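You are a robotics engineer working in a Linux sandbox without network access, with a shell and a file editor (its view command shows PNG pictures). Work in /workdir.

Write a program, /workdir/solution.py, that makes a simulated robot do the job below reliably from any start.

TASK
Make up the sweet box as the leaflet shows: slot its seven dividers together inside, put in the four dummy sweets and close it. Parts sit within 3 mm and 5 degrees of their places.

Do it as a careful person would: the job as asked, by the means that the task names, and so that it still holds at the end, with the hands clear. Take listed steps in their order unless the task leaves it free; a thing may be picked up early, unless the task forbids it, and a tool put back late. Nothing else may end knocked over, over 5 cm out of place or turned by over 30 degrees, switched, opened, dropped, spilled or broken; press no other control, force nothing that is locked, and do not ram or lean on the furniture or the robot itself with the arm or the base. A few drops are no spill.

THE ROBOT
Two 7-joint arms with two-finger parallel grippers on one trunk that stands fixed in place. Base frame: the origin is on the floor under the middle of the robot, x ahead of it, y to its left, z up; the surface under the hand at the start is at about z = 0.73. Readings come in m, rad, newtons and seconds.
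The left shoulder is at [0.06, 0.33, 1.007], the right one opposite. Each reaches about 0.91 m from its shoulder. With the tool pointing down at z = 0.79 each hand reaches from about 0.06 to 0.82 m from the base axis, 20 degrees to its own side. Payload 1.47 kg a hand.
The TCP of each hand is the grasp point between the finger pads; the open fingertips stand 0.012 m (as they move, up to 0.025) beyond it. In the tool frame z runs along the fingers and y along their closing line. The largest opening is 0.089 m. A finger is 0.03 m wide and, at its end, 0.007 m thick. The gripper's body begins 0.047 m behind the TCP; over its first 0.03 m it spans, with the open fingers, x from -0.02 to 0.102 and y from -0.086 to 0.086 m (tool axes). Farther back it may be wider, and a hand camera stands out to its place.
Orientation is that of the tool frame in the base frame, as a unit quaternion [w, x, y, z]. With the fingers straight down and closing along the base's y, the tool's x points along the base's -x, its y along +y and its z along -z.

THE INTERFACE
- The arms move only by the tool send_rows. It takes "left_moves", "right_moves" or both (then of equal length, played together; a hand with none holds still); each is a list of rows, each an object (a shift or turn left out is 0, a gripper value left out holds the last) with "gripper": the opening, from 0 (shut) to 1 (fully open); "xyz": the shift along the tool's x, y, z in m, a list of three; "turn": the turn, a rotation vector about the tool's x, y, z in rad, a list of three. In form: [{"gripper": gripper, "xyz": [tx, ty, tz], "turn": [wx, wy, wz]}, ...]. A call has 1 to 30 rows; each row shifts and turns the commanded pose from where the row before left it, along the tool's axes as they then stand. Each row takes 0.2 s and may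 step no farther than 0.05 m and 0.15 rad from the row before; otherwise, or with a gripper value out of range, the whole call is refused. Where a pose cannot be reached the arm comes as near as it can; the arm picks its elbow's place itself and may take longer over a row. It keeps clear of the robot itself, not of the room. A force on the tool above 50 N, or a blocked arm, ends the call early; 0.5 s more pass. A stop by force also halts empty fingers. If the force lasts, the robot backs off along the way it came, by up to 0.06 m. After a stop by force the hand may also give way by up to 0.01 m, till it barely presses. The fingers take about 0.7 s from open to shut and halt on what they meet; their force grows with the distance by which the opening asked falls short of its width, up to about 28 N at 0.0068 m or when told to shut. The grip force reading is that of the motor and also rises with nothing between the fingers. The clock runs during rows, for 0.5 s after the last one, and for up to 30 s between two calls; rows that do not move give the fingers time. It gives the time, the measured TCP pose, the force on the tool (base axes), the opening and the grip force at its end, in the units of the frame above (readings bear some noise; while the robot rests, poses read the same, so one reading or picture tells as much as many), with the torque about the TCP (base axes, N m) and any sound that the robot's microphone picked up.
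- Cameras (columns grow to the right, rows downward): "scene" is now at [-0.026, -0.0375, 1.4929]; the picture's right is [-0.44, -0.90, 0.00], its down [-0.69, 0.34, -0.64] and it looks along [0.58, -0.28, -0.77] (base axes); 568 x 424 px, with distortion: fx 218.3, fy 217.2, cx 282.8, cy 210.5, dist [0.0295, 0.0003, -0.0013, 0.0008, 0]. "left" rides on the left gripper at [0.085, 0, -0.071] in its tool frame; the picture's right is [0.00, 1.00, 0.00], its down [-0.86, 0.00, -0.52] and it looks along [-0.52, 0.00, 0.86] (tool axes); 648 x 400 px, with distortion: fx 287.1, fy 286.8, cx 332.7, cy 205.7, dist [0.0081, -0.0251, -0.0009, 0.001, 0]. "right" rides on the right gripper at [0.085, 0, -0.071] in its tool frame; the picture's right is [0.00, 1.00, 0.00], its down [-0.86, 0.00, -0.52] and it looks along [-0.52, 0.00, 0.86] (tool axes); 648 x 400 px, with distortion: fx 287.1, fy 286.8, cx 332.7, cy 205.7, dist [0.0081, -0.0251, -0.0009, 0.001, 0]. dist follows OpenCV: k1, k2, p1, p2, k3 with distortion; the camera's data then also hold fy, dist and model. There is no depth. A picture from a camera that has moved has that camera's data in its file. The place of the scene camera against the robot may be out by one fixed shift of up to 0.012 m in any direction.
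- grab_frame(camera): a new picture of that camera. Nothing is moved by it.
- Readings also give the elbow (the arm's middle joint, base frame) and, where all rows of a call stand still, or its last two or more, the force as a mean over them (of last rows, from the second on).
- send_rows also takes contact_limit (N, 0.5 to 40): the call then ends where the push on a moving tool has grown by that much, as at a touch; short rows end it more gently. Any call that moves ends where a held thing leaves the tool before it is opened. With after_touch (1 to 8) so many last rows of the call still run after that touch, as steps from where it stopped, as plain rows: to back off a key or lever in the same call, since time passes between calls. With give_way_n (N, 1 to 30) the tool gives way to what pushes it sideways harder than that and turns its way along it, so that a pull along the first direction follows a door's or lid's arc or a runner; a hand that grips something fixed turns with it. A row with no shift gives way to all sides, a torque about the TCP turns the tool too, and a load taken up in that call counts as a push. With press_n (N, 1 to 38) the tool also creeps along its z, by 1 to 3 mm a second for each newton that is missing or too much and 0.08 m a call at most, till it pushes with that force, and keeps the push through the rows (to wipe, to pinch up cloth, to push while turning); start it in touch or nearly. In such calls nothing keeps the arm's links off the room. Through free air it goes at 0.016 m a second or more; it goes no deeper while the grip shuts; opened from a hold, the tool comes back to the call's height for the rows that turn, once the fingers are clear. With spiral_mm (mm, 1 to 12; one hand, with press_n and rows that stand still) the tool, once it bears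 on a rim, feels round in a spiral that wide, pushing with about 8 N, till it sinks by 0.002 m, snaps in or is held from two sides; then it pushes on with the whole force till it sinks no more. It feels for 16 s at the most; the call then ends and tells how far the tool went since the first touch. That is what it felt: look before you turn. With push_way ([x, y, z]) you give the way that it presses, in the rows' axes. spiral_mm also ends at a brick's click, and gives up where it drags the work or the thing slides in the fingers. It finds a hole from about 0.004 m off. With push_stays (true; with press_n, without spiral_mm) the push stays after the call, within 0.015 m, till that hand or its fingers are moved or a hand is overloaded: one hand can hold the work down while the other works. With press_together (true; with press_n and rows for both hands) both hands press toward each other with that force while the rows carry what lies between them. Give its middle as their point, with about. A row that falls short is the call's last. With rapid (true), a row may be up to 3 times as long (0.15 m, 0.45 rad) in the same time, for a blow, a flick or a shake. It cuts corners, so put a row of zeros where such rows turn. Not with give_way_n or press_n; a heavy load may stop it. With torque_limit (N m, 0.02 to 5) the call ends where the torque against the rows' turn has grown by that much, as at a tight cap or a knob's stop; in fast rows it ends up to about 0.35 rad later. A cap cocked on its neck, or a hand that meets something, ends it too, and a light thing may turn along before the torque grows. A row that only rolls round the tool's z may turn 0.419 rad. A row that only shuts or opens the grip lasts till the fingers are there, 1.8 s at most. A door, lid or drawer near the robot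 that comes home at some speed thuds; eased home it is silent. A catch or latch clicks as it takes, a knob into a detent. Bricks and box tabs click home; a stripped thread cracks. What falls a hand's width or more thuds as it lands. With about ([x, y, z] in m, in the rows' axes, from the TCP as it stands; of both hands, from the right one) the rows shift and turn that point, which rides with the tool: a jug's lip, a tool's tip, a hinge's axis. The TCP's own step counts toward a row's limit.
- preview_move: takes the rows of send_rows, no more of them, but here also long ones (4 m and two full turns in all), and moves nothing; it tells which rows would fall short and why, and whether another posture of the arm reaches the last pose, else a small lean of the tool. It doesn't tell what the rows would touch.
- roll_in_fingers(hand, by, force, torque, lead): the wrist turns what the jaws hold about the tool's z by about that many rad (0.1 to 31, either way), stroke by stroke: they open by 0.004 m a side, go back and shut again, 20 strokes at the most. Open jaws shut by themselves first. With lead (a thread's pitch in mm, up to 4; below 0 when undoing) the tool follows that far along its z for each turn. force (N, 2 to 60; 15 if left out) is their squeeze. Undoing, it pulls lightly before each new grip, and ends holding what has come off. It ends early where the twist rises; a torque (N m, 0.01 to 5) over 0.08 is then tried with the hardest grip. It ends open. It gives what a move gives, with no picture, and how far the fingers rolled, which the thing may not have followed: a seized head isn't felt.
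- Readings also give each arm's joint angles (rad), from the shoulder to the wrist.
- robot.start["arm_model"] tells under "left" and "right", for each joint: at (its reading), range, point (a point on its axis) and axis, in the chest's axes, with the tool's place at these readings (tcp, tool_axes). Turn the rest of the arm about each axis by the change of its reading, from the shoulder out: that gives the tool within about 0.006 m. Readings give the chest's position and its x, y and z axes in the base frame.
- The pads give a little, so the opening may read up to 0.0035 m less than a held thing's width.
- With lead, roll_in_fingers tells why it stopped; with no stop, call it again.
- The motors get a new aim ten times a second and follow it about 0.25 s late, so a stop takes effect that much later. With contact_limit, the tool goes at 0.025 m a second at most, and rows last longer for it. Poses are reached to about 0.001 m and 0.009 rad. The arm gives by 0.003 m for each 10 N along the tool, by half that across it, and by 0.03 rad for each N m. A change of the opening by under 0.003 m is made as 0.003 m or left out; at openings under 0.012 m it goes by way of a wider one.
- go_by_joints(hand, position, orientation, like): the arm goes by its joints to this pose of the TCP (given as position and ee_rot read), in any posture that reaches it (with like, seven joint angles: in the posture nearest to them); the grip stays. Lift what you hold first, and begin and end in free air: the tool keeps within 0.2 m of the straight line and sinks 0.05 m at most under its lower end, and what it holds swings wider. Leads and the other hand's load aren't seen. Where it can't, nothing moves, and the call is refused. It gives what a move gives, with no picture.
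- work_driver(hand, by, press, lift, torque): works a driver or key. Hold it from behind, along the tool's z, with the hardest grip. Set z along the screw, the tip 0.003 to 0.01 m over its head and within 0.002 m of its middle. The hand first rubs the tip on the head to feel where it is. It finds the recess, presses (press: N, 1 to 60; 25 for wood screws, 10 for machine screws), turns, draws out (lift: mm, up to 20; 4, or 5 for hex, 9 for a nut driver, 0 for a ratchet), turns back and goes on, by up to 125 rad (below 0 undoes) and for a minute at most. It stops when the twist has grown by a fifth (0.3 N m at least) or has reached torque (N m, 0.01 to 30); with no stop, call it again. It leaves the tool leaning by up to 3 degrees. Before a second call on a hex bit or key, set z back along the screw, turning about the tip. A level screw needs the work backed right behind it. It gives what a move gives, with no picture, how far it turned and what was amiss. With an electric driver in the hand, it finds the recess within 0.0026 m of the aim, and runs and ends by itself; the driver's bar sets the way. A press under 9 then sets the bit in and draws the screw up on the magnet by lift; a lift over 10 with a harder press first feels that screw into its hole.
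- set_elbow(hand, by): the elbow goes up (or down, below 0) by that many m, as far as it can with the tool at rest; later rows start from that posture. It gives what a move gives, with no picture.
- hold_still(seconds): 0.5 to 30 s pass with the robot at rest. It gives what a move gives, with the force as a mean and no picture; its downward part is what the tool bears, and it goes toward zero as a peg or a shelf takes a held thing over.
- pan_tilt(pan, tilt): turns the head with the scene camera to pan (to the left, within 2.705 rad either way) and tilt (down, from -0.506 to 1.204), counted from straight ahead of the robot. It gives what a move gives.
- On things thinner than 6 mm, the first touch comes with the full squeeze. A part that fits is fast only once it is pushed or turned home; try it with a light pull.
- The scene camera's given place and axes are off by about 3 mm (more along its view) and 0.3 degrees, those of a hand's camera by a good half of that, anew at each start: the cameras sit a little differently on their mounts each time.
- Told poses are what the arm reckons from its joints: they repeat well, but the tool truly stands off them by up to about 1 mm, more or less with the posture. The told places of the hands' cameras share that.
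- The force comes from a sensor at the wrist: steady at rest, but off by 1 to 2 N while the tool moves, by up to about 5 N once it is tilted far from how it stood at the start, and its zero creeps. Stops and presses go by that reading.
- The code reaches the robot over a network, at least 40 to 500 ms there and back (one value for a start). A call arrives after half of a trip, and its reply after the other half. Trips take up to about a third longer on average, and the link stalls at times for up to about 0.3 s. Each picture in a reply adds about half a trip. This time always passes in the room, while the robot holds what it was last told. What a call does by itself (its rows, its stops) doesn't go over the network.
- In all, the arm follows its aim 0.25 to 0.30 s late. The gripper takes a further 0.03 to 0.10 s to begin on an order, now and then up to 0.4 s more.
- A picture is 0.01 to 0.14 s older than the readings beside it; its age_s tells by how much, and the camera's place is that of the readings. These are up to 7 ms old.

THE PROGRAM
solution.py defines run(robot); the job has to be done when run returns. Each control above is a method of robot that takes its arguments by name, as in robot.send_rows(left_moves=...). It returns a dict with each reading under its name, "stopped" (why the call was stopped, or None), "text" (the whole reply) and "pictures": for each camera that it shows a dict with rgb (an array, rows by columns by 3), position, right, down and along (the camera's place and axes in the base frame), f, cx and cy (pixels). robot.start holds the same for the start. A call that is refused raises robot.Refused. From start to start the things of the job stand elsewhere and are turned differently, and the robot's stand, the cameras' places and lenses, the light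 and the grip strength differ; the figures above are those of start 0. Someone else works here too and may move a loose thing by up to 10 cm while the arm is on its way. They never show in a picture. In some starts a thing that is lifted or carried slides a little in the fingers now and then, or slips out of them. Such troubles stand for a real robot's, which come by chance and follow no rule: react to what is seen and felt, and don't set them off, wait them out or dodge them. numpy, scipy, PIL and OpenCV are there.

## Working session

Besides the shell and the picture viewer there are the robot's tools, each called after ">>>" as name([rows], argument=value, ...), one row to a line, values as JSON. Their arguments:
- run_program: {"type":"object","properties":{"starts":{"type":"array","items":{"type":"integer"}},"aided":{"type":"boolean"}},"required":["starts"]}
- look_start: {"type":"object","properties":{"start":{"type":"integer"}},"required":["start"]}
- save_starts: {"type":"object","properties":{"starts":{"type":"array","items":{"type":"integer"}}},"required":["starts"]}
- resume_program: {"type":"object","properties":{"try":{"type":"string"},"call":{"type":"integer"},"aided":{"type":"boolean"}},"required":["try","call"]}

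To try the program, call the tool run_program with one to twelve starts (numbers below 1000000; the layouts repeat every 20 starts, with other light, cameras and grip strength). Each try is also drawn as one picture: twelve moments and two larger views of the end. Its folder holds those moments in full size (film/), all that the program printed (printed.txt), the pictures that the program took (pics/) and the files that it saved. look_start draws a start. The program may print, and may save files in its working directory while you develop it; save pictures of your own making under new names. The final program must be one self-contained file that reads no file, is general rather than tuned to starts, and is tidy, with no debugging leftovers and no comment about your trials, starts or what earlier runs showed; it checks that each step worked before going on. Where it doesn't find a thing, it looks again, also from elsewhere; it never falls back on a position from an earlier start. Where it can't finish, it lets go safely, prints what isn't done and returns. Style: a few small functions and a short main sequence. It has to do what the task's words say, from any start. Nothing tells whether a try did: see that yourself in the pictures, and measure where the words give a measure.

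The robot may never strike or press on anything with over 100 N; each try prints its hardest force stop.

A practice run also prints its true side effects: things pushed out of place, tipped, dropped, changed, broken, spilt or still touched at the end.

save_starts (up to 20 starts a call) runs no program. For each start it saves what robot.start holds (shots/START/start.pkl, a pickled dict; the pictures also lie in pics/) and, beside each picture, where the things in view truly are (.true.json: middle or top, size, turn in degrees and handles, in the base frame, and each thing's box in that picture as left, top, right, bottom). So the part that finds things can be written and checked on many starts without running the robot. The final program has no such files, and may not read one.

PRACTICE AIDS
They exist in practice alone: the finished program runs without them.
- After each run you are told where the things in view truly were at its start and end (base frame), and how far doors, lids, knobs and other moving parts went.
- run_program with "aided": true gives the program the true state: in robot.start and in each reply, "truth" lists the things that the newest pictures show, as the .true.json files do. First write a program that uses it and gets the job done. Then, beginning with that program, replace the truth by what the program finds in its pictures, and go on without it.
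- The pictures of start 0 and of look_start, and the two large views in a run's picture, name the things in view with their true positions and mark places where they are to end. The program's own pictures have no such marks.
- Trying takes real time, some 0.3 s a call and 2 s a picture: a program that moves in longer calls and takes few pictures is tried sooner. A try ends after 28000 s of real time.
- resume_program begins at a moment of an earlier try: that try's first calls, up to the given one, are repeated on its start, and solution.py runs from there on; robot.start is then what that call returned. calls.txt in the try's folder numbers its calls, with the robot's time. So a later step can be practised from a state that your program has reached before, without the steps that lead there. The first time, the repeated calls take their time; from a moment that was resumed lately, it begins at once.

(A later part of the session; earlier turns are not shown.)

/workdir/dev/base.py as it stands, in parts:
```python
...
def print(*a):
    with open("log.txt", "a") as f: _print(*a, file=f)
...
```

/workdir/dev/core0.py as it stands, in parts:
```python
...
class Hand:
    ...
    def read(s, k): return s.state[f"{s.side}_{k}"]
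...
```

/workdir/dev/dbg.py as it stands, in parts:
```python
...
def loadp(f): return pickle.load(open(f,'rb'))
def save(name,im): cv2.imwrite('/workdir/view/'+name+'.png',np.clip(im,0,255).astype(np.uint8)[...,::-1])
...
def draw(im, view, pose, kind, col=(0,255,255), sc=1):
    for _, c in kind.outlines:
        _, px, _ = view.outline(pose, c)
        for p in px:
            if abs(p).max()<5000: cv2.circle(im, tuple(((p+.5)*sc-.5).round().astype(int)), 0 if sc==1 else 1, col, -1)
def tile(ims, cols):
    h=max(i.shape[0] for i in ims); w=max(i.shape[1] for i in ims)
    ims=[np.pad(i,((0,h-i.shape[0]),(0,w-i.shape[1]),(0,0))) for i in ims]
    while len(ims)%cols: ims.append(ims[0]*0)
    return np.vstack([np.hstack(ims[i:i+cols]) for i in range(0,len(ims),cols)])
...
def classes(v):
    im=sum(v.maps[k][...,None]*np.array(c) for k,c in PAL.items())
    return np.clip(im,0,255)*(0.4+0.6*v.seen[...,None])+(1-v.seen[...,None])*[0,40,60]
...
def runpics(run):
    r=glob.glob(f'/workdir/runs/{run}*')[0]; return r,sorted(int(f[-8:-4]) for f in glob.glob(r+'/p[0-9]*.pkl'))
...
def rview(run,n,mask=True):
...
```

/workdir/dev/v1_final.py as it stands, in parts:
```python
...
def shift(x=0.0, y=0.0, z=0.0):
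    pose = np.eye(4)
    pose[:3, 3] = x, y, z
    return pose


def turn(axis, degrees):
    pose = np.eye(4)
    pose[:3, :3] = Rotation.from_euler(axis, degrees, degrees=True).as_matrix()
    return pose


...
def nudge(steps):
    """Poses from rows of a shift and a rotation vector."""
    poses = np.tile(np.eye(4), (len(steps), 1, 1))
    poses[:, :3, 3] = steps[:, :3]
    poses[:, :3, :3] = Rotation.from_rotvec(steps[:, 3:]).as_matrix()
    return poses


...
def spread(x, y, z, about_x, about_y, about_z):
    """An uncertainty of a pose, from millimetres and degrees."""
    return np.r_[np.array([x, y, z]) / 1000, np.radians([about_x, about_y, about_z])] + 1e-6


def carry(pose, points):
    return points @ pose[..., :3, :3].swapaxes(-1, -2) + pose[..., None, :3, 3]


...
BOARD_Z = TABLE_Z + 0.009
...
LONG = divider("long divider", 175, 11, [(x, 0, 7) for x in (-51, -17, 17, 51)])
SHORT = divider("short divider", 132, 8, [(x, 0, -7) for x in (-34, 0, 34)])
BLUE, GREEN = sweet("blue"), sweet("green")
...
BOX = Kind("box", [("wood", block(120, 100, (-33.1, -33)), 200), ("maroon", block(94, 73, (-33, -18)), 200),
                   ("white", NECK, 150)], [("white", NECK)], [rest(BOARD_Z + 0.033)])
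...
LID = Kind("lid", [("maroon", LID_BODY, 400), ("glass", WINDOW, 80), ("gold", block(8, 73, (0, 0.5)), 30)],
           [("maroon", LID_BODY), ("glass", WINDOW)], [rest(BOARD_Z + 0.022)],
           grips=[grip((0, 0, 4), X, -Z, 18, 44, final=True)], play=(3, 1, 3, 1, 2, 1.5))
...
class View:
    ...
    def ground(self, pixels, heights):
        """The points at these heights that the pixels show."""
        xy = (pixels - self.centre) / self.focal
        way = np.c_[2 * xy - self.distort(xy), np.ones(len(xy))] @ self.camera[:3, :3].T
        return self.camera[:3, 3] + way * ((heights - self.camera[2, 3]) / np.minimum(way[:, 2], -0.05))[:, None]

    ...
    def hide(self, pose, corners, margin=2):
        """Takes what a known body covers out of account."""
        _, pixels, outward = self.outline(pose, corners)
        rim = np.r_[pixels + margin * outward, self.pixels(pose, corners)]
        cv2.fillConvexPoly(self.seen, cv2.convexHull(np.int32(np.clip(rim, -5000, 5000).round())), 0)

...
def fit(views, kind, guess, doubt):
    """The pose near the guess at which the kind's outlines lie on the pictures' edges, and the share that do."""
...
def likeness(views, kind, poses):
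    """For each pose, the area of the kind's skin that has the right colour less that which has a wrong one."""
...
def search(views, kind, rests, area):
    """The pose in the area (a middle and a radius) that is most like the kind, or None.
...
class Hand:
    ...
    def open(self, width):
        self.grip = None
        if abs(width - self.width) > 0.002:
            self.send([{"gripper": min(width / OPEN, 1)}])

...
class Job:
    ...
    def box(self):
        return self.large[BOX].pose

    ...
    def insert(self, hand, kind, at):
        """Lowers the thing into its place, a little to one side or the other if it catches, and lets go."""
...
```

```bash
cd /workdir/dev; awk '$1>=291 && $1<=304' ../runs/019_start3/log.txt | cut -c1-210 | grep -v "survey short"; echo; awk '($1>=67 && $1<=89)||($1>=417 && $1<=442)||($1>=528 && $1<=581)' ../runs/019_start4/log.txt | cut -c1-210 | grep -v "survey short\|overview\|look_over\|jump"; python events.py 019_start4 | grep -i "slide\|STOP" | cut -c1-200
```

```text
291    fit look_over box q0.98 [ 0.4145 -0.0043  0.7737] [89.9  0.2 -0.1] d [ 0.3 -0.   0.5] [-0.1  0.2 -0.1] err [-0.4  0.6  1.7] T yaw -90.0 tilt 0
291    fit look_over lid q0.93 [ 0.4806 -0.3065  0.7612] [172.5  -0.   -0. ] d [-2.5  4.   0.2] [-0.  -0.   0.8] err [ 0.6 -3.5  0.7] T yaw -8.0 tilt 0
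291    fit survey long divider q0.90 [0.3888 0.1782 0.7612] [88.  0. -0.] d [-1.5  3.7 10.2] [-0.   0.  -1.9] err [0.8 0.2 1.2] T yaw -92.0 tilt 0
291    fit survey long divider q0.47 [0.4751 0.1111 0.7462] [-2.4 -0.2  0.5] d [ 1.2  1.7 -4.8] [ 0.5 -0.2 -0.3] err [-1.9  9.1  6.2] T yaw 178.0 tilt 90
291    fit survey long divider q0.40 [0.4733 0.0924 0.7376] [-2.4 -0.  -1.5] d [  0.1  -8.3 -13.4] [-1.5 -0.   0.3] err [-3.7 -9.6 -2.4] T yaw 178.0 tilt 90
291    fit survey long divider q0.01 [0.4812 0.1019 0.751 ] [-3.2 -0.   0. ] d [-0.2 -0.4  0. ] [ 0.  -0.   0.6] err [ 4.2 -0.1 11. ] T yaw 178.0 tilt 90
291    fit survey long divider q0.93 [0.4781 0.1017 0.7416] [177.5  -0.7  88.1] d [5.5 0.9 1. ] [-0.9 -0.3  2.8] err [ 1.1 -0.3  1.6] T yaw 178.0 tilt 90
291   choose ('left', array([0.389, 0.178, 0.761]), array([-92.,  -0.,   0.]), 'grip', 0, 'twist 113 strain 0.10')
291 pick_up left
296    fit pick_up long divider q0.94 [0.3886 0.1776 0.7607] [-92.   -0.7   0. ] d [ 0.6 -0.2 -0.5] [ 0.  -0.6  0.1] err [ 0.6 -0.4  0.7] T yaw -92.0 tilt 0
298   feel False left [-0.5 -0.3  0.6] z 0.7867 F [0.1, -0.3, -0.4] M [0.04, 0.01, -0.01]
300   take 0.002 24.2 F [0.1, -0.2, -0.4]
303   ! STOP stopped in row 1 (left hand): the held thing left the tool; the commanded pose is now the measured one
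303 MISHAP in put_in stopped in row 1 (left hand): the held thing left the tool; the commanded pose is now the measured one
303 free_hands

67    fit survey long divider q0.54 [ 0.4062 -0.0454  0.76  ] [86.6 -0.8 -0.3] d [4.5 3.9 9. ] [-0.3 -0.8  0.7] err [  3.2  -1.4 -10. ] T yaw -90.0 tilt 11
67    fit survey long divider q0.88 [0.4348 0.1807 0.7529] [90.1  0.6 -0. ] d [6.6 0.6 1.9] [-0.   0.6 -0.1] err [-1.2  0.7  1.9] T yaw -90.0 tilt 0
67    fit survey long divider q0.94 [0.3273 0.1804 0.7529] [90.   0.4 -0.1] d [0.6 0.7 1.9] [-0.1  0.4 -0.2] err [-0.7  0.4  1.9] T yaw -90.0 tilt 0
67    fit survey long divider q0.76 [0.3635 0.2034 0.751 ] [-89.7   0.1  -0.2] d [ 0.  -0.3 -0. ] [-0.2  0.1 -0.1] err [35.5 23.4 -0. ] T yaw -90.0 tilt 0
67    fit survey long divider q0.46 [ 0.4076 -0.0571  0.753 ] [84.9  4.8 -0.3] d [0.8 5.8 9.6] [-2.6  7.2 -1.4] err [  4.6 -13.1 -17. ] T yaw -90.0 tilt 11
83    fit survey long divider q0.81 [ 0.4099 -0.0652  0.7523] [84.  -0.2  1.2] d [-0.5  1.1  1.3] [ 1.2 -0.2 -0.2] err [  6.9 -21.2 -17.7] T yaw -90.0 tilt 11
83   choose ('left', array([ 0.41 , -0.065,  0.752]), array([-96. ,   0.2,  -1.2]), 'grip', 0, 'twist 132 strain 0.19')
83 pick_up left
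88    fit pick_up long divider q0.11 [ 0.4064 -0.0649  0.7524] [-95.5   0.2  -1. ] d [ 0.  -3.5 -0. ] [ 0.2 -0.   0.5] err [  3.4 -20.9 -17.6] T yaw -90.0 tilt 11
88 MISHAP in pick_up the long divider is not where it was
88 free_hands
418    fit survey long divider q0.87 [0.4683 0.1004 0.757 ] [89.5 -2.5  0.6] d [3.9 2.3 6. ] [ 0.6 -2.5  0.9] err [ 0.3  0.4 -1. ] T yaw -90.0 tilt 5
418    fit survey long divider q0.34 [0.3595 0.1276 0.7505] [86.1 -0.9  0.4] d [ 1.3  0.  -0.5] [ 0.4 -0.9  0.4] err [ 16.5  69.6 -28.5] T yaw -92.0 tilt 13
418    fit survey long divider q0.36 [0.3523 0.0552 0.7568] [-86.    0.5   0.4] d [-1.6 -2.4  5.8] [ 0.4  0.5 -0.9] err [  9.3  -2.8 -22.2] T yaw -92.0 tilt 13
418    fit survey long divider q0.67 [0.3605 0.1498 0.7517] [-92.4   0.    0. ] d [-0.7 -1.1  0.7] [ 0.   0.  -0.3] err [ 17.5  91.8 -27.3] T yaw -92.0 tilt 13
418    fit survey long divider q0.34 [0.3618 0.1292 0.744 ] [ 89.4 -10.4  13.1] d [1.6 0.5 1.4] [ 2.4 -3.6  2.5] err [ 18.8  71.2 -35. ] T yaw -92.0 tilt 13
418    fit survey long divider q0.82 [0.3421 0.0523 0.7808] [87.7 13.2 -1. ] d [5.2 0.5 1.6] [-3.2 -0.2 -0.5] err [-0.9 -5.7  1.8] T yaw -92.0 tilt 13
430   choose ('left', array([0.342, 0.052, 0.781]), array([-92.3, -13.2,   1. ]), 'grip', 0, 'twist 125 strain 0.16')
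430 pick_up left
435    fit pick_up long divider q0.93 [0.3424 0.0534 0.7814] [-92.5 -12.6   0.5] d [-1.   0.2  0.8] [-0.5  0.6 -0.2] err [-0.6 -4.6  2.4] T yaw -92.0 tilt 13
437   feel False left [ 0.  -0.3 -0.1] z 0.8061 F [0.1, 0.3, 0.0] M [-0.04, 0.0, -0.01]
439   take 0.0021 23.8 F [0.2, 0.2, 0.0]
441   ! STOP stopped in row 1 (left hand): the held thing left the tool; the commanded pose is now the measured one
441 MISHAP in put_in stopped in row 1 (left hand): the held thing left the tool; the commanded pose is now the measured one
441 free_hands
529    fit survey long divider q0.84 [0.4684 0.1014 0.7567] [89.  -1.7 -0.2] d [4.3 3.3 5.7] [-0.2 -1.7  1. ] err [ 0.4  1.4 -1.3] T yaw -90.0 tilt 5
529    fit survey long divider q0.40 [0.3628 0.1086 0.7528] [-89.1   0.6  -0.2] d [-1.3 -1.2  1.8] [-0.2  0.6 -0.5] err [-105.2    8.6   -5.2] T yaw -90.0 tilt 5
529    fit survey long divider q0.69 [0.366  0.1582 0.7516] [93.   0.3  0.1] d [-1.8 -3.   0.6] [0.1 0.3 3.1] err [-102.    58.2   -6.4] T yaw -90.0 tilt 5
529    fit survey long divider q0.49 [0.3674 0.1656 0.7414] [-84.8  11.5  47.3] d [0.2 0.3 1.6] [-6.8  2.7 -2.8] err [-100.6   65.6  -16.6] T yaw -90.0 tilt 5
529    fit survey long divider q0.58 [0.3601 0.0128 0.7492] [-94.4   7.5  -3.9] d [ 1.6 -1.2  1.6] [-5.1 -4.6 -1.1] err [ 12.1  10.8 -26.8] T yaw -91.0 tilt 15
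545    fit survey long divider q0.37 [0.3354 0.0023 0.7528] [-83.3   0.1   1.6] d [1.6 0.2 1.8] [ 1.6  0.1 -0.4] err [-12.6   0.3 -23.2] T yaw -91.0 tilt 15
545    fit survey long divider q0.36 [0.3327 0.0008 0.7461] [-80.5  -5.7   6.9] d [-1.7  0.  -0.3] [ 2.1  6.9 -2.2] err [-15.3  -1.2 -29.9] T yaw -91.0 tilt 15
545   choose ('left', array([0.36 , 0.013, 0.749]), array([-94.4,   7.5,  -3.9]), 'grip', 0, 'twist 134 strain 0.20')
545 pick_up left
550    fit pick_up long divider q0.09 [0.3578 0.0129 0.7494] [-93.4   7.6  -3.8] d [ 0.  -2.2  0. ] [-0.1  0.   1.1] err [  9.8  10.9 -26.6] T yaw -91.0 tilt 15
550 MISHAP in pick_up the long divider is not where it was
550 free_hands
556 put_in long divider
556 take_stock long divider
569    fit survey long divider q0.86 [0.4694 0.1004 0.7553] [88.9 -1.8  0.5] d [-0.3  1.4  4.3] [ 0.5 -1.8  0.4] err [ 1.4  0.4 -2.7] T yaw -90.0 tilt 5
569    fit survey long divider q0.70 [0.3631 0.1592 0.7524] [-90.1  -0.5   0.5] d [-1.9 -0.1  1.4] [ 0.5 -0.5  0.2] err [-104.9   59.2   -5.6] T yaw -90.0 tilt 5
569    fit survey long divider q0.42 [0.3555 0.0187 0.7619] [82.1  0.2  0.9] d [-1.2  2.7 10.9] [ 0.9  0.2 -1.9] err [  7.5  16.7 -14.1] T yaw -91.0 tilt 15
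569    fit survey long divider q0.71 [0.363  0.1605 0.7527] [-90.5  -1.6   0.5] d [-1.2 -1.2  2.1] [ 3.7  0.7 -0.5] err [-105.    60.5   -5.3] T yaw -90.0 tilt 5
569   choose ('left', array([0.363, 0.16 , 0.751]), array([-90.5,   0. ,   0. ]), 'grip', 0, 'twist 119 strain 0.13')
569 pick_up left
574    fit pick_up long divider q0.77 [0.363  0.1597 0.7506] [-89.9  -0.3  -1.5] d [ 0.8  0.  -0.4] [-1.5 -0.3  0.6] err [-105.    59.7   -7.4] T yaw -90.0 tilt 5
576   feel False left [-0.1  0.3  0.2] z 0.7766 F [-0.1, 0.0, 0.3] M [-0.01, 0.0, 0.01]
578   take 0.0021 23.5 F [-0.2, 0.1, 0.2]
579 insert left long divider
580   ! STOP stopped in row 4 (left hand): the held thing left the tool; the commanded pose is now the measured one
580 MISHAP in insert stopped in row 4 (left hand): the held thing left the tool; the commanded pose is now the measured one
580 free_hands
   135 slide long divider [1.1, 0.4, 24.9] -> [0.9, 0.7, 25.4] 11 -> 0 z 0.8454
   322 slide long divider [0.1, 0.1, 24.9] -> [0.2, 0.5, 25.1] 0 -> 2 z 0.8451
   367 slide long divider [0.0, -0.1, 24.9] -> [0.3, 0.4, 24.7] 15 -> 3 z 0.8447
   441 STOP stopped in row 1 (left hand): the held thing left the tool; the commanded pose is now the measured one
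   580 STOP stopped in row 4 (left hand): the held thing left the tool; the commanded pose is now the measured one
   610 slide long divider [1.2, 0.4, 25.1] -> [0.9, 0.5, 24.6] 15 -> 1 z 0.8446
```

```bash
cd /workdir/dev; cat ed.py; python - <<'E'
from dbg import *
v,d=rview('019_start4',528); 
E
ls ../runs/019_start4/p0*.pkl | tr '\n' ' ' | sed 's#../runs/019_start4/##g' | cut -c1-600; python - <<'E'
import sys; sys.path.insert(0,'/workdir/dev')
from dbg import *
r,ns=runpics('019_start4'); d=loadp(f'{r}/p0529.pkl')
for t in d['truth']: print(t)
E
```

```text
import sys
class F:
    def __init__(s,p): s.p=p; s.s=open(p).read()
    def rep(s,a,b):
        assert s.s.count(a)==1,(s.s.count(a),a); s.s=s.s.replace(a,b); s.save()
    def between(s,a,b,new):
        assert s.s.count(a)==1,(s.s.count(a),a); i=s.s.index(a); j=s.s.index(b,i+1); s.s=s.s[:i]+new+s.s[j:]; s.save()
    def save(s): open(s.p,'w').write(s.s)
A,B,C=F('a_see.py'),F('b_act.py'),F('c_dev.py')
p0005.pkl p0009.pkl p0011.pkl p0018.pkl p0020.pkl p0027.pkl p0031.pkl p0035.pkl p0040.pkl p0049.pkl p0055.pkl p0059.pkl p0063.pkl p0067.pkl p0075.pkl p0079.pkl p0083.pkl p0088.pkl p0094.pkl p0098.pkl p0102.pkl p0105.pkl p0113.pkl p0117.pkl p0121.pkl p0129.pkl p0138.pkl p0144.pkl p0148.pkl p0152.pkl p0156.pkl p0160.pkl p0164.pkl p0168.pkl p0172.pkl p0176.pkl p0180.pkl p0184.pkl p0187.pkl p0191.pkl p0195.pkl p0199.pkl p0203.pkl p0210.pkl p0214.pkl p0218.pkl p0225.pkl p0229.pkl p0233.pkl p0237.pkl p0241.pkl p0245.pkl p0252.pkl p0256.pkl p0260.pkl p0264.pkl p0268.pkl p0272.pkl p0276.pkl p0280.pkl 
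{'name': 'long divider', 'centre': [0.348, 0.002, 0.776], 'size': [0.175, 0.002, 0.024], 'yaw': -91.0, 'tilt': 15, 'foot_top_z': [0.742, 0.811]}
{'name': 'long divider', 'centre': [0.468, 0.1, 0.758], 'size': [0.175, 0.002, 0.024], 'yaw': -90.0, 'tilt': 5, 'foot_top_z': [0.739, 0.777]}
{'name': 'long divider', 'centre': [0.391, -0.055, 0.754], 'size': [0.175, 0.002, 0.024], 'yaw': -89.0, 'tilt': 0, 'foot_top_z': [0.742, 0.766]}
{'name': 'short divider', 'centre': [0.291, 0.18, 0.751], 'size': [0.132, 0.002, 0.024], 'yaw': -90.0, 'tilt': 0, 'foot_top_z': [0.739, 0.763]}
{'name': 'short divider', 'centre': [0.363, 0.18, 0.751], 'size': [0.132, 0.002, 0.024], 'yaw': -90.0, 'tilt': 0, 'foot_top_z': [0.739, 0.763]}
{'name': 'short divider', 'centre': [0.399, 0.18, 0.751], 'size': [0.132, 0.002, 0.024], 'yaw': -90.0, 'tilt': 0, 'foot_top_z': [0.739, 0.763]}
{'name': 'short divider', 'centre': [0.471, 0.18, 0.751], 'size': [0.132, 0.002, 0.024], 'yaw': -90.0, 'tilt': 0, 'foot_top_z': [0.739, 0.763]}
{'name': 'green dummy sweet', 'centre': [0.537, 0.003, 0.753], 'size': [0.027, 0.027, 0.028], 'yaw': -80.0, 'tilt': 0, 'foot_top_z': [0.739, 0.766]}
{'name': 'blue dummy sweet', 'centre': [0.488, -0.233, 0.753], 'size': [0.027, 0.027, 0.028], 'yaw': -45.0, 'tilt': 0, 'foot_top_z': [0.739, 0.766]}
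{'name': 'green dummy sweet', 'centre': [0.501, -0.05, 0.753], 'size': [0.027, 0.027, 0.028], 'yaw': -108.0, 'tilt': 0, 'foot_top_z': [0.739, 0.766]}
{'name': 'blue dummy sweet', 'centre': [0.509, -0.129, 0.753], 'size': [0.027, 0.027, 0.028], 'yaw': -79.0, 'tilt': 0, 'foot_top_z': [0.739, 0.766]}
{'name': 'window lid', 'centre': [0.329, -0.265, 0.758], 'size': [0.188, 0.146, 0.039], 'yaw': 178.0, 'tilt': 0, 'foot_top_z': [0.739, 0.778]}
{'name': 'sweet box', 'centre': [0.358, -0.056, 0.755], 'size': [0.188, 0.146, 0.033], 'yaw': -89.0, 'tilt': 0, 'foot_top_z': [0.739, 0.772]}
{'name': 'divider board', 'centre': [0.399, -0.055, 0.739], 'size': [0.69, 0.29, 0.018], 'yaw': -90.0, 'tilt': 0, 'foot_top_z': [0.73, 0.748]}
{'name': 'sweet box leaflet', 'centre': [0.69, -0.174, 0.863], 'size': [0.42, 0.193, 0.265], 'yaw': -85.0, 'tilt': 0, 'foot_top_z': [0.73, 0.995]}Traceback (most recent call last):
  File "<stdin>", line 2, in <module>
  File "/workdir/dev/dbg.py", line 37, in rview
    r,ns=runpics(run); d=loadp(f'{r}/p{n:04d}.pkl')
                         ~~~~~^^^^^^^^^^^^^^^^^^^^^
  File "/workdir/dev/dbg.py", line 3, in loadp
    def loadp(f): return pickle.load(open(f,'rb'))
                                     ~~~~^^^^^^^^
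FileNotFoundError: [Errno 2] No such file or directory: '/workdir/runs/019_start4/p0528.pkl'
```

```bash
cd /workdir/dev; cat > samples.py <<'E'
import re,glob
from dbg import *
KIND={'long divider':LONG,'short divider':SHORT,'blue dummy sweet':BLUE,'green dummy sweet':GREEN,'window lid':LID,'sweet box':BOX}
def tpose(t):
    z={'window lid':.0025,'sweet box':.017}.get(t['name'],0)
    return shift(*t['centre'])@shift(z=z)@turn('z',t['yaw'])
def samples(pat):
    out=[]
    for r in sorted(glob.glob(f'/workdir/runs/{pat}*')):
        run=r.split('/')[-1]; _,ns=runpics(run); L=open(r+'/log.txt').read().splitlines(); armed=False
        for l in L:
            w=l.split()
            if len(w)>1 and (w[1]=='DROP' or 'left the tool' in l and 'STOP' in l): armed=True
            if armed and len(w)==2 and w[1]=='look_over':
                armed=False; p=[n for n in ns if n>int(w[0])][:3]
                if len(p)==3: out.append((run,p))
    return out
if __name__=='__main__':
    import sys
    S=samples(sys.argv[1]); print(len(S))
    for i,(run,p) in enumerate(S):
        T=rview(run,p[1])[1]['truth']
        print(i,run,p,[(t['name'][0],t['centre'],t['yaw'],t['tilt']) for t in T if 'divider' in t['name'] and 'board' not in t['name'] and (t['tilt']>1 or t['centre'][2]>.756)])
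E
python samples.py 019; python - <<'E'
import sys; sys.path.insert(0,'/workdir/dev')
from samples import *
ims=[]
for run,p in [('019_start4',[521,525,529]),('019_start4',[59,63,67])]:
    _,ns=runpics(run); p=[n for n in ns if n<=p[-1]][-3:]
    V=[rview(run,n)[0] for n in p]
    ims+=[v.rgb*1.3 for v in V]+[classes(v) for v in V]
save('m',cv2.resize(tile(ims,3),None,fx=.8,fy=.8,interpolation=cv2.INTER_AREA))
E
```

```text
19
0 019_start3 [60, 64, 68] [('l', [0.538, 0.155, 0.747], -91.0, 90)]
1 019_start3 [118, 122, 126] [('l', [0.477, 0.102, 0.74], 177.0, 90)]
2 019_start3 [151, 155, 159] [('l', [0.462, 0.06, 0.767], -151.0, 82), ('l', [0.477, 0.102, 0.74], 177.0, 90)]
3 019_start3 [250, 254, 258] [('l', [0.388, 0.16, 0.768], -89.0, 12), ('l', [0.477, 0.102, 0.74], 178.0, 90)]
4 019_start3 [283, 287, 291] [('l', [0.388, 0.178, 0.76], -92.0, 0), ('l', [0.477, 0.102, 0.74], 178.0, 90)]
5 019_start3 [314, 318, 322] [('l', [0.405, 0.042, 0.774], -91.0, 14), ('l', [0.477, 0.102, 0.74], 178.0, 90)]
6 019_start4 [59, 63, 67] [('l', [0.403, -0.044, 0.77], -90.0, 11)]
7 019_start4 [148, 152, 156] [('l', [0.423, -0.001, 0.775], -90.0, 15)]
8 019_start4 [336, 340, 344] [('l', [0.468, 0.1, 0.758], -90.0, 5), ('l', [0.423, -0.001, 0.775], -90.0, 15)]
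9 019_start4 [410, 414, 418] [('l', [0.343, 0.058, 0.779], -92.0, 13), ('l', [0.468, 0.1, 0.758], -90.0, 5)]
10 019_start4 [451, 455, 459] [('l', [0.331, 0.056, 0.768], -93.0, 91), ('l', [0.468, 0.1, 0.758], -90.0, 5)]
11 019_start4 [521, 525, 529] [('l', [0.348, 0.002, 0.776], -91.0, 15), ('l', [0.468, 0.1, 0.758], -90.0, 5)]
12 019_start4 [591, 595, 599] [('l', [0.348, 0.002, 0.776], -91.0, 15), ('l', [0.468, 0.1, 0.758], -90.0, 5)]
13 019_start5 [60, 64, 68] [('l', [0.502, 0.063, 0.76], -90.0, 0)]
14 019_start5 [104, 108, 112] []
15 019_start5 [298, 302, 306] []
16 019_start5 [376, 380, 384] [('l', [0.384, -0.093, 0.777], -91.0, 16)]
17 019_start5 [451, 455, 459] [('l', [0.428, 0.056, 0.76], -89.0, 0)]
18 019_start5 [523, 527, 531] [('l', [0.434, 0.08, 0.757], -90.0, 9)]
```

View /workdir/view/m.png

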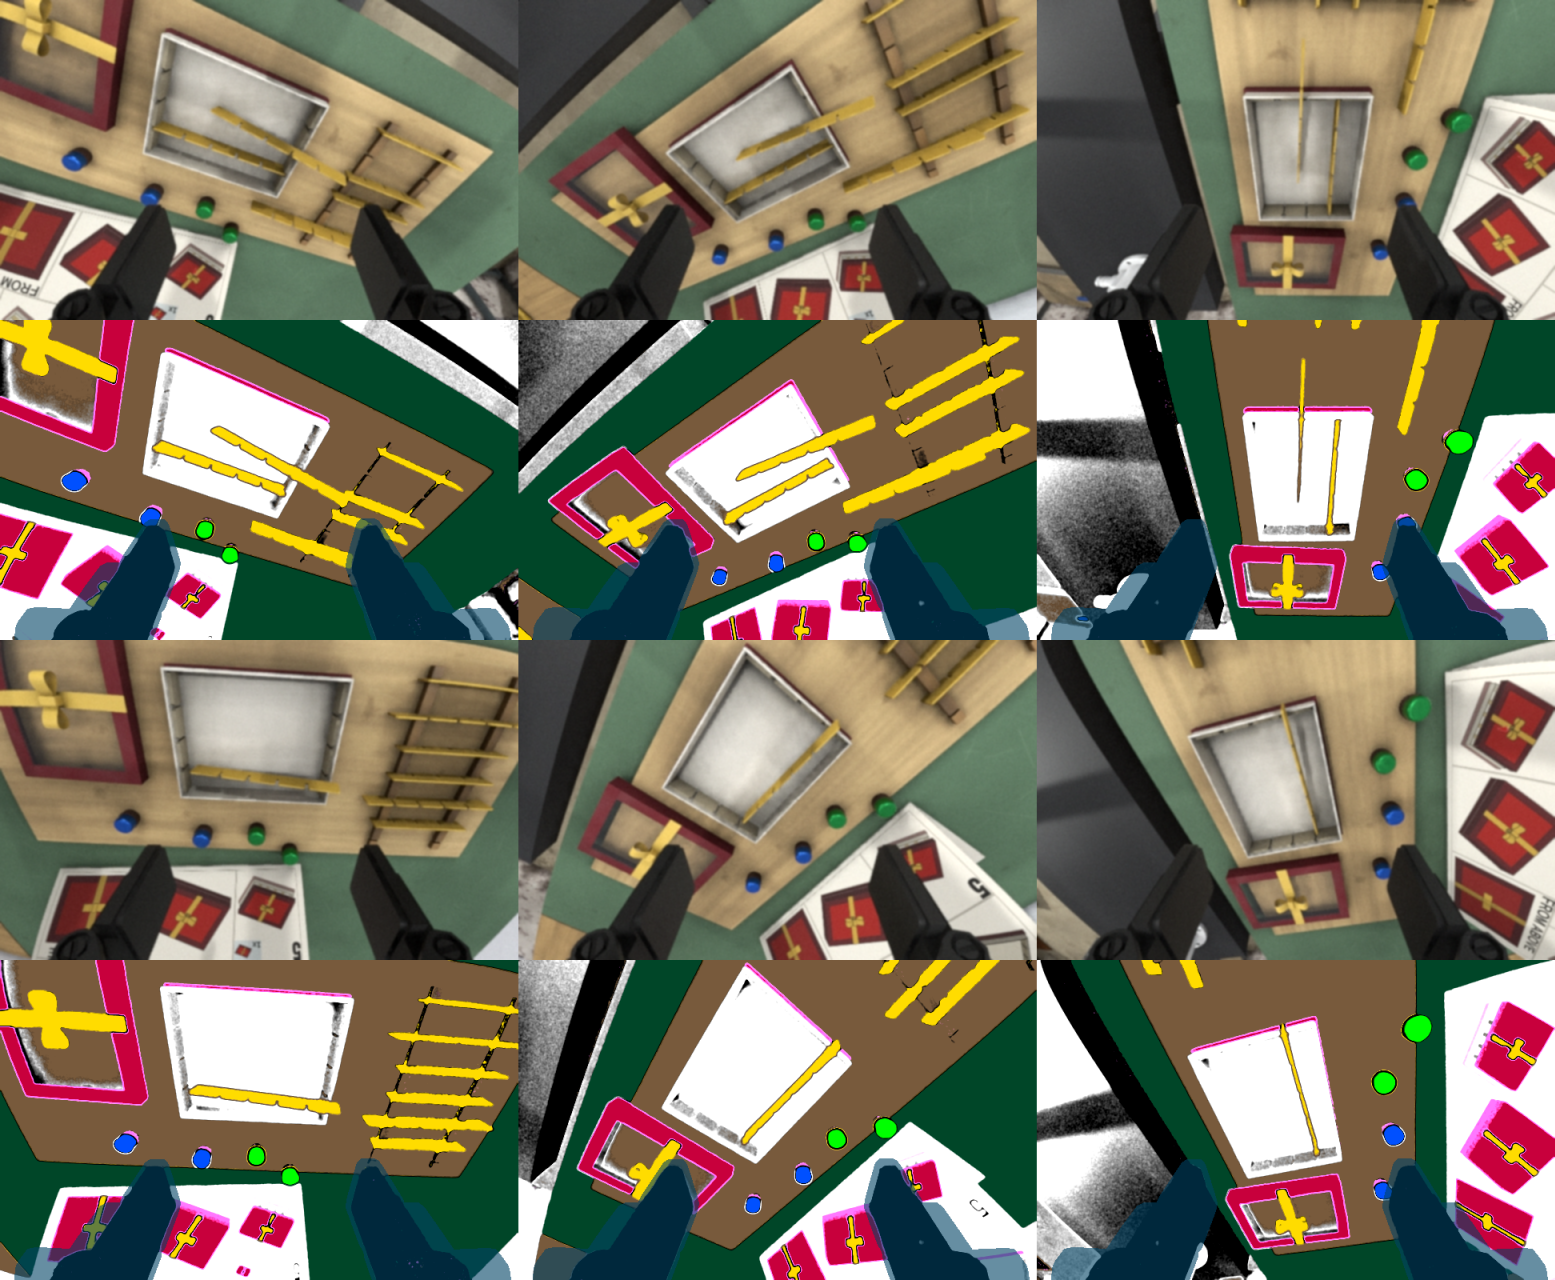

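```bash
cd /workdir/dev; cat > t16.py <<'E'
import sys,a_see
from samples import *
def prepare(pat):
    out=[]
    for run,p in samples(pat):
        V,D=zip(*[rview(run,n) for n in p]); T={}
        for d in D:
            for t in d['truth']: T[t['name'],tuple(t['centre'])]=t
        T=list(T.values()); box=[t for t in T if t['name']=='sweet box'][0]; b=np.array(box['centre'])
        dv=[t for t in T if t['name'] in('long divider','short divider')]
        def normal(t):
            r=np.array(t['centre'])-b
            return t['tilt']<2 and (abs(t['centre'][2]-.751)<.002 and abs(r[1]-.235)<.02 or abs(t['centre'][2]-.754)<.002 and abs(r[:2]).max()<.06)
        for v in V:
            for t in dv:
                if normal(t): v.hide(tpose(t),KIND[t['name']].corners)
            for t in T:
                if t['name']=='window lid': v.hide(tpose(t),LID.corners,5)
        spot=np.mean([v.tool[:2,3]-.03*v.tool[:2,0] for v in V],0)
        out.append((run,p,V,[t for t in dv if not normal(t)],spot))
    return out
def judge(P,t):
    tilt=np.degrees(np.arccos(abs(P[2,2]))); tt=min(t['tilt'],180-t['tilt'])
    return norm(P[:3,3]-t['centre'])*1e3, abs(tilt-tt)
def bench(S,find,seeds=3):
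    tot=ok=0; t0=time.time(); bad=[]
    for i,(run,p,V,strays,spot) in enumerate(S):
        masks=[v.seen for v in V]
        for seed in range(seeds):
            for v,m in zip(V,masks): v.seen=m.copy()
            left=list(strays)
            for _ in strays:
                kind=KIND[left[0]['name']]
                P,q=find(V,kind,(spot,.18),seed)
                t=min(left,key=lambda t:judge(P,t)[0]); e=judge(P,t); left.remove(t); tot+=1
                if e[0]<5 and e[1]<5 and q>.55: ok+=1
                else: bad.append((i,seed,round(e[0]),round(e[1]),round(q,2)))
                for v in V: v.hide(P,kind.corners)
        for v,m in zip(V,masks): v.seen=m
    print(ok,'/',tot,'%.1fs'%((time.time()-t0)/tot),bad)
_r=np.random.default_rng
def seeded(seed): np.random.default_rng=lambda s=0:_r(seed)
if __name__=='__main__':
    S=prepare('019')
    def f0(V,kind,area,seed):
        seeded(seed); P,s=search(V,kind,kind.rests,area); return fit(V,kind,P,spread(3,3,3,12,12,14))
    bench(S,f0)
E
python t16.py
```

```text
57 / 96 0.1s [(4, 0, 12, 3, np.float64(0.74)), (7, 2, 6, 4, np.float64(0.7)), (8, 0, 11, 1, np.float64(0.84)), (8, 2, 14, 0, np.float64(0.82)), (9, 1, 13, 0, np.float64(0.8)), (10, 1, 16, 0, np.float64(0.77)), (10, 2, 17, 78, np.float64(0.66)), (11, 0, 22, 5, np.float64(0.71)), (11, 0, 57, 4, np.float64(0.57)), (11, 1, 26, 6, np.float64(0.6)), (11, 1, 22, 8, np.float64(0.58)), (11, 2, 9, 1, np.float64(0.83)), (12, 0, 18, 3, np.float64(0.85)), (12, 0, 23, 2, np.float64(0.67)), (12, 0, 33, 2, np.float64(0.79)), (12, 1, 23, 2, np.float64(0.69)), (12, 2, 18, 0, np.float64(0.78)), (12, 2, 23, 2, np.float64(0.67)), (12, 2, 6, 2, np.float64(0.89)), (14, 0, 17, 1, np.float64(0.8)), (14, 1, 72, 1, np.float64(0.66)), (14, 2, 73, 1, np.float64(0.66)), (15, 0, 17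, 1, np.float64(0.89)), (15, 1, 6, 0, np.float64(0.9)), (15, 2, 8, 0, np.float64(0.91)), (16, 0, 40, 2, np.float64(0.57)), (16, 1, 6, 5, np.float64(0.47)), (16, 1, 92, 7, np.float64(0.57)), (16, 2, 86, 10, np.float64(0.38)), (17, 0, 17, 49, np.float64(0.49)), (17, 0, 72, 2, np.float64(0.5)), (17, 1, 17, 48, np.float64(0.5)), (17, 1, 81, 7, np.float64(0.55)), (17, 2, 8, 27, np.float64(0.66)), (17, 2, 55, 33, np.float64(0.34)), (18, 0, 44, 2, np.float64(0.45)), (18, 0, 143, 7, np.float64(0.97)), (18, 1, 77, 3, np.float64(0.56)), (18, 2, 64, 2, np.float64(0.54))]
```

```bash
cd /workdir/dev; cat > t17.py <<'E'
from t16 import *
def search2(views, kind, rests, area, N=12000, rounds=20, keep=50, top=1):
    rng, poses = np.random.default_rng(0), []
    for view, (colour, points, _) in product(views, kind.patches):
        pixels = np.argwhere(view.maps[colour] * view.seen > 0.7)[:, ::-1]
        pixels = pixels[norm(view.ground(pixels, BOARD_Z + 0.015)[:, :2] - area[0], axis=1) < area[1]]
        if len(pixels) > 10:
            count = N // len(views)
            guesses = nudge(rng.uniform(0, 2 * np.pi, (count, 1)) * [0, 0, 0, 0, 0, 1]) @ rng.choice(rests, count)
            anchors = carry(guesses, rng.choice(points, (count, 1)))[:, 0]
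            guesses[:, :3, 3] += view.ground(rng.choice(pixels, count), anchors[:, 2]) - anchors
            poses.extend(guesses)
    poses, size, sway = np.array(poses), norm(kind.corners, axis=1).max(), len(rests) > 1
    for scale in np.geomspace(1, 0.1, rounds):
        poses = poses[np.argsort(-likeness(views, kind, poses))]
        apart = np.unique((poses[:, :3, 3] / (0.2 * size * scale)).round(), axis=0, return_index=True)[1]
        best = np.repeat(poses[np.sort(apart)[:int(6 + keep * scale)]], 30, axis=0)
        change = rng.normal(size=(len(best), 6)) * (rng.random((len(best), 6)) < 0.5) * scale
        change[::30] = 0
        change = nudge(change * spread(150 * size, 150 * size, 6 * sway, kind.lean * sway, kind.lean * sway, 8))
        poses = best.copy()
        poses[:, :3, :3] = change[:, :3, :3] @ best[:, :3, :3]
        poses[:, :3, 3] += change[:, :3, 3]
    scores = likeness(views, kind, poses)
    return poses[scores.argmax()], scores.max()
def search3(views, kind, rests, area, N=12000, rounds=20, keep=50):
    rng, poses = np.random.default_rng(0), []
    for view, (colour, points, _) in product(views, kind.patches):
        pixels = np.argwhere(view.maps[colour] * view.seen > 0.7)[:, ::-1]
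        pixels = pixels[norm(view.ground(pixels, BOARD_Z + 0.015)[:, :2] - area[0], axis=1) < area[1]]
        if len(pixels) > 10:
            count = N // len(views)
            guesses = nudge(rng.uniform(0, 2 * np.pi, (count, 1)) * [0, 0, 0, 0, 0, 1]) @ rng.choice(rests, count)
            anchors = carry(guesses, rng.choice(points, (count, 1)))[:, 0]
            guesses[:, :3, 3] += view.ground(rng.choice(pixels, count), anchors[:, 2]) - anchors
            poses.extend(guesses)
    poses, size = np.array(poses), norm(kind.corners, axis=1).max()
    for scale in np.geomspace(1, 0.1, rounds):
        poses = poses[np.argsort(-likeness(views, kind, poses))]
        apart = np.unique((poses[:, :3, 3] / (0.2 * size * scale)).round(), axis=0, return_index=True)[1]
        best = np.repeat(poses[np.sort(apart)[:int(6 + keep * scale)]], 30, axis=0)
        change = rng.normal(size=(len(best), 6)) * (rng.random((len(best), 6)) < 0.4) * scale
        change[::30] = 0
        poses = best @ nudge(change * spread(25, 5, 8, 25, 8, 6))
    scores = likeness(views, kind, poses)
    return poses[scores.argmax()], scores.max()
if __name__=='__main__':
  S=prepare('019')
  for sr,kw in ((search2,{}),(search3,{}),(search3,dict(N=24000,rounds=30))):
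    def f0(V,kind,area,seed):
        seeded(seed); P,s=sr(V,kind,kind.rests,area,**kw); P,q=fit(V,kind,P,spread(5,3,3,12,4,4)); return P,float(q)
    bench(S,f0)
E
python t17.py
```

```text
72 / 96 0.7s [(7, 0, 9, 8, 0.64), (7, 1, 14, 11, 0.59), (9, 1, 12, 10, 0.58), (11, 0, 53, 15, 0.54), (11, 1, 25, 17, 0.6), (12, 0, 23, 2, 0.69), (12, 1, 23, 2, 0.68), (12, 2, 23, 2, 0.67), (14, 0, 39, 1, 0.77), (14, 1, 64, 1, 0.66), (14, 2, 72, 1, 0.67), (15, 0, 19, 1, 0.9), (16, 0, 39, 2, 0.56), (16, 1, 54, 3, 0.55), (16, 2, 39, 2, 0.56), (17, 0, 3, 27, 0.5), (17, 0, 30, 13, 0.55), (17, 1, 17, 49, 0.47), (17, 1, 120, 3, 0.61), (17, 2, 23, 18, 0.35), (17, 2, 121, 2, 0.97), (18, 0, 76, 3, 0.59), (18, 1, 76, 3, 0.61), (18, 2, 71, 4, 0.6)]
74 / 96 0.7s [(11, 0, 57, 7, 0.58), (11, 1, 17, 9, 0.63), (11, 2, 61, 8, 0.58), (12, 0, 23, 2, 0.69), (12, 1, 23, 2, 0.68), (12, 2, 23, 2, 0.67), (14, 0, 15, 2, 0.79), (14, 1, 38, 1, 0.76), (14, 2, 9, 2, 0.82), (15, 2, 11, 1, 0.9), (16, 0, 39, 2, 0.56), (16, 1, 54, 3, 0.51), (16, 2, 39, 2, 0.56), (17, 0, 3, 27, 0.5), (17, 0, 31, 14, 0.54), (17, 1, 17, 49, 0.48), (17, 1, 121, 4, 0.62), (17, 2, 23, 18, 0.34), (17, 2, 121, 2, 0.97), (18, 0, 76, 3, 0.61), (18, 1, 76, 4, 0.59), (18, 2, 75, 5, 0.65)]
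75 / 96 1.2s [(11, 1, 62, 6, 0.58), (11, 2, 79, 19, 0.53), (12, 0, 23, 2, 0.67), (12, 1, 23, 2, 0.68), (12, 2, 23, 2, 0.68), (14, 0, 16, 2, 0.8), (14, 1, 17, 2, 0.79), (14, 2, 17, 2, 0.79), (15, 1, 19, 0, 0.92), (16, 0, 39, 2, 0.56), (16, 1, 39, 2, 0.56), (16, 2, 39, 2, 0.57), (17, 0, 18, 16, 0.34), (17, 0, 121, 3, 1.0), (17, 1, 23, 17, 0.36), (17, 1, 121, 2, 0.98), (17, 2, 24, 18, 0.35), (17, 2, 121, 2, 1.0), (18, 0, 76, 4, 0.6), (18, 1, 47, 18, 0.54), (18, 2, 76, 3, 0.61)]
```

```bash
cd /workdir/dev; cat > t18.py <<'E'
from t17 import *
S=prepare('019'); ims=[]
for i in (12,14,16,17):
    run,p,V,strays,spot=S[i]; print(i,[(t['name'],t['centre'],t['yaw'],t['tilt']) for t in strays],spot)
    row=[classes(v) for v in V]
    for t in strays:
        P,s=search3(V,LONG,LONG.rests,(spot,.18)); F,q=fit(V,LONG,P,spread(5,3,3,12,4,4))
        best=max((tpose(t)@turn('y',sg*t['tilt']) for sg in(-1,1)),key=lambda Q:likeness(V,LONG,Q[None]))
        print('  found',P[:3,3],ypr(P),s*1e6,'fit',F[:3,3],ypr(F),q,likeness(V,LONG,np.array([F,best]))*1e6)
        for v,im in zip(V,row): draw(im,v,F,LONG,(255,0,0)); draw(im,v,best,LONG,(0,255,255)); v.hide(F,LONG.corners)
    ims+=row
save('m',cv2.resize(tile(ims,3),None,fx=.85,fy=.85,interpolation=cv2.INTER_AREA))
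E
python t18.py
```

```text
12 [('long divider', [0.348, 0.002, 0.776], -91.0, 15), ('long divider', [0.468, 0.1, 0.758], -90.0, 5), ('short divider', [0.363, 0.136, 0.751], -91.0, 0)] [0.3624 0.1607]
  found [0.4688 0.1003 0.7558] [-89.5   5.5  -5.3] 1184.0759837802018 fit [0.4672 0.1007 0.7585] [-90.    4.1   0. ] 0.984 [1097.6481  686.0275]
  found [0.3619 0.1189 0.7555] [-91.4  -2.7  -1.8] 950.0209912604035 fit [0.3614 0.1136 0.7556] [-90.7  -1.4  -1.6] 0.6851851851851852 [828.5085   0.    ]
  found [0.347  0.0041 0.7776] [-91.2  14.3  -0.9] 646.085229363647 fit [0.347  0.0017 0.7767] [-91.3  15.7  -0.2] 0.959349593495935 [ 601.2872 -217.7259]
14 [('long divider', [0.441, -0.064, 0.751], -90.0, 0)] [ 0.4384 -0.0653]
  found [ 0.439  -0.0424  0.752 ] [-90.1  -5.1   4.5] 548.1768349298081 fit [ 0.4389 -0.0494  0.7544] [-90.7  -2.1   0.3] 0.7904761904761904 [382.9873 322.9725]
16 [('long divider', [0.384, -0.093, 0.777], -91.0, 16), ('long divider', [0.44, -0.064, 0.751], -90.0, 0)] [ 0.3824 -0.0918]
  found [ 0.3822 -0.0914  0.7794] [-91.1  16.4  -4.6] 929.0568871614834 fit [ 0.382  -0.093   0.7784] [-91.3  15.9  -0.7] 0.9723502304147466 [868.462  653.6463]
  found [ 0.4401 -0.0241  0.7489] [88.9  4.8  4.6] 551.1309082043449 fit [ 0.4395 -0.0248  0.7508] [89.6  0.8  2.2] 0.5647058823529412 [438.4321 104.3515]
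17 [('long divider', [0.428, 0.056, 0.76], -89.0, 0), ('long divider', [0.44, -0.064, 0.751], -90.0, 0)] [0.4257 0.0554]
  found [0.4283 0.0524 0.7617] [91.5 -1.6 23.9] 1718.8184536145363 fit [0.4268 0.0558 0.7624] [92.3  4.9 26.6] 0.5037037037037037 [1109.6005 1423.9575]
  found [ 0.4377 -0.0337  0.7453] [92.9 17.3 -4.2] 444.1995236691143 fit [ 0.4379 -0.0334  0.7466] [93.3 14.1 -1.2] 0.54375 [407.1928  17.979 ]
```

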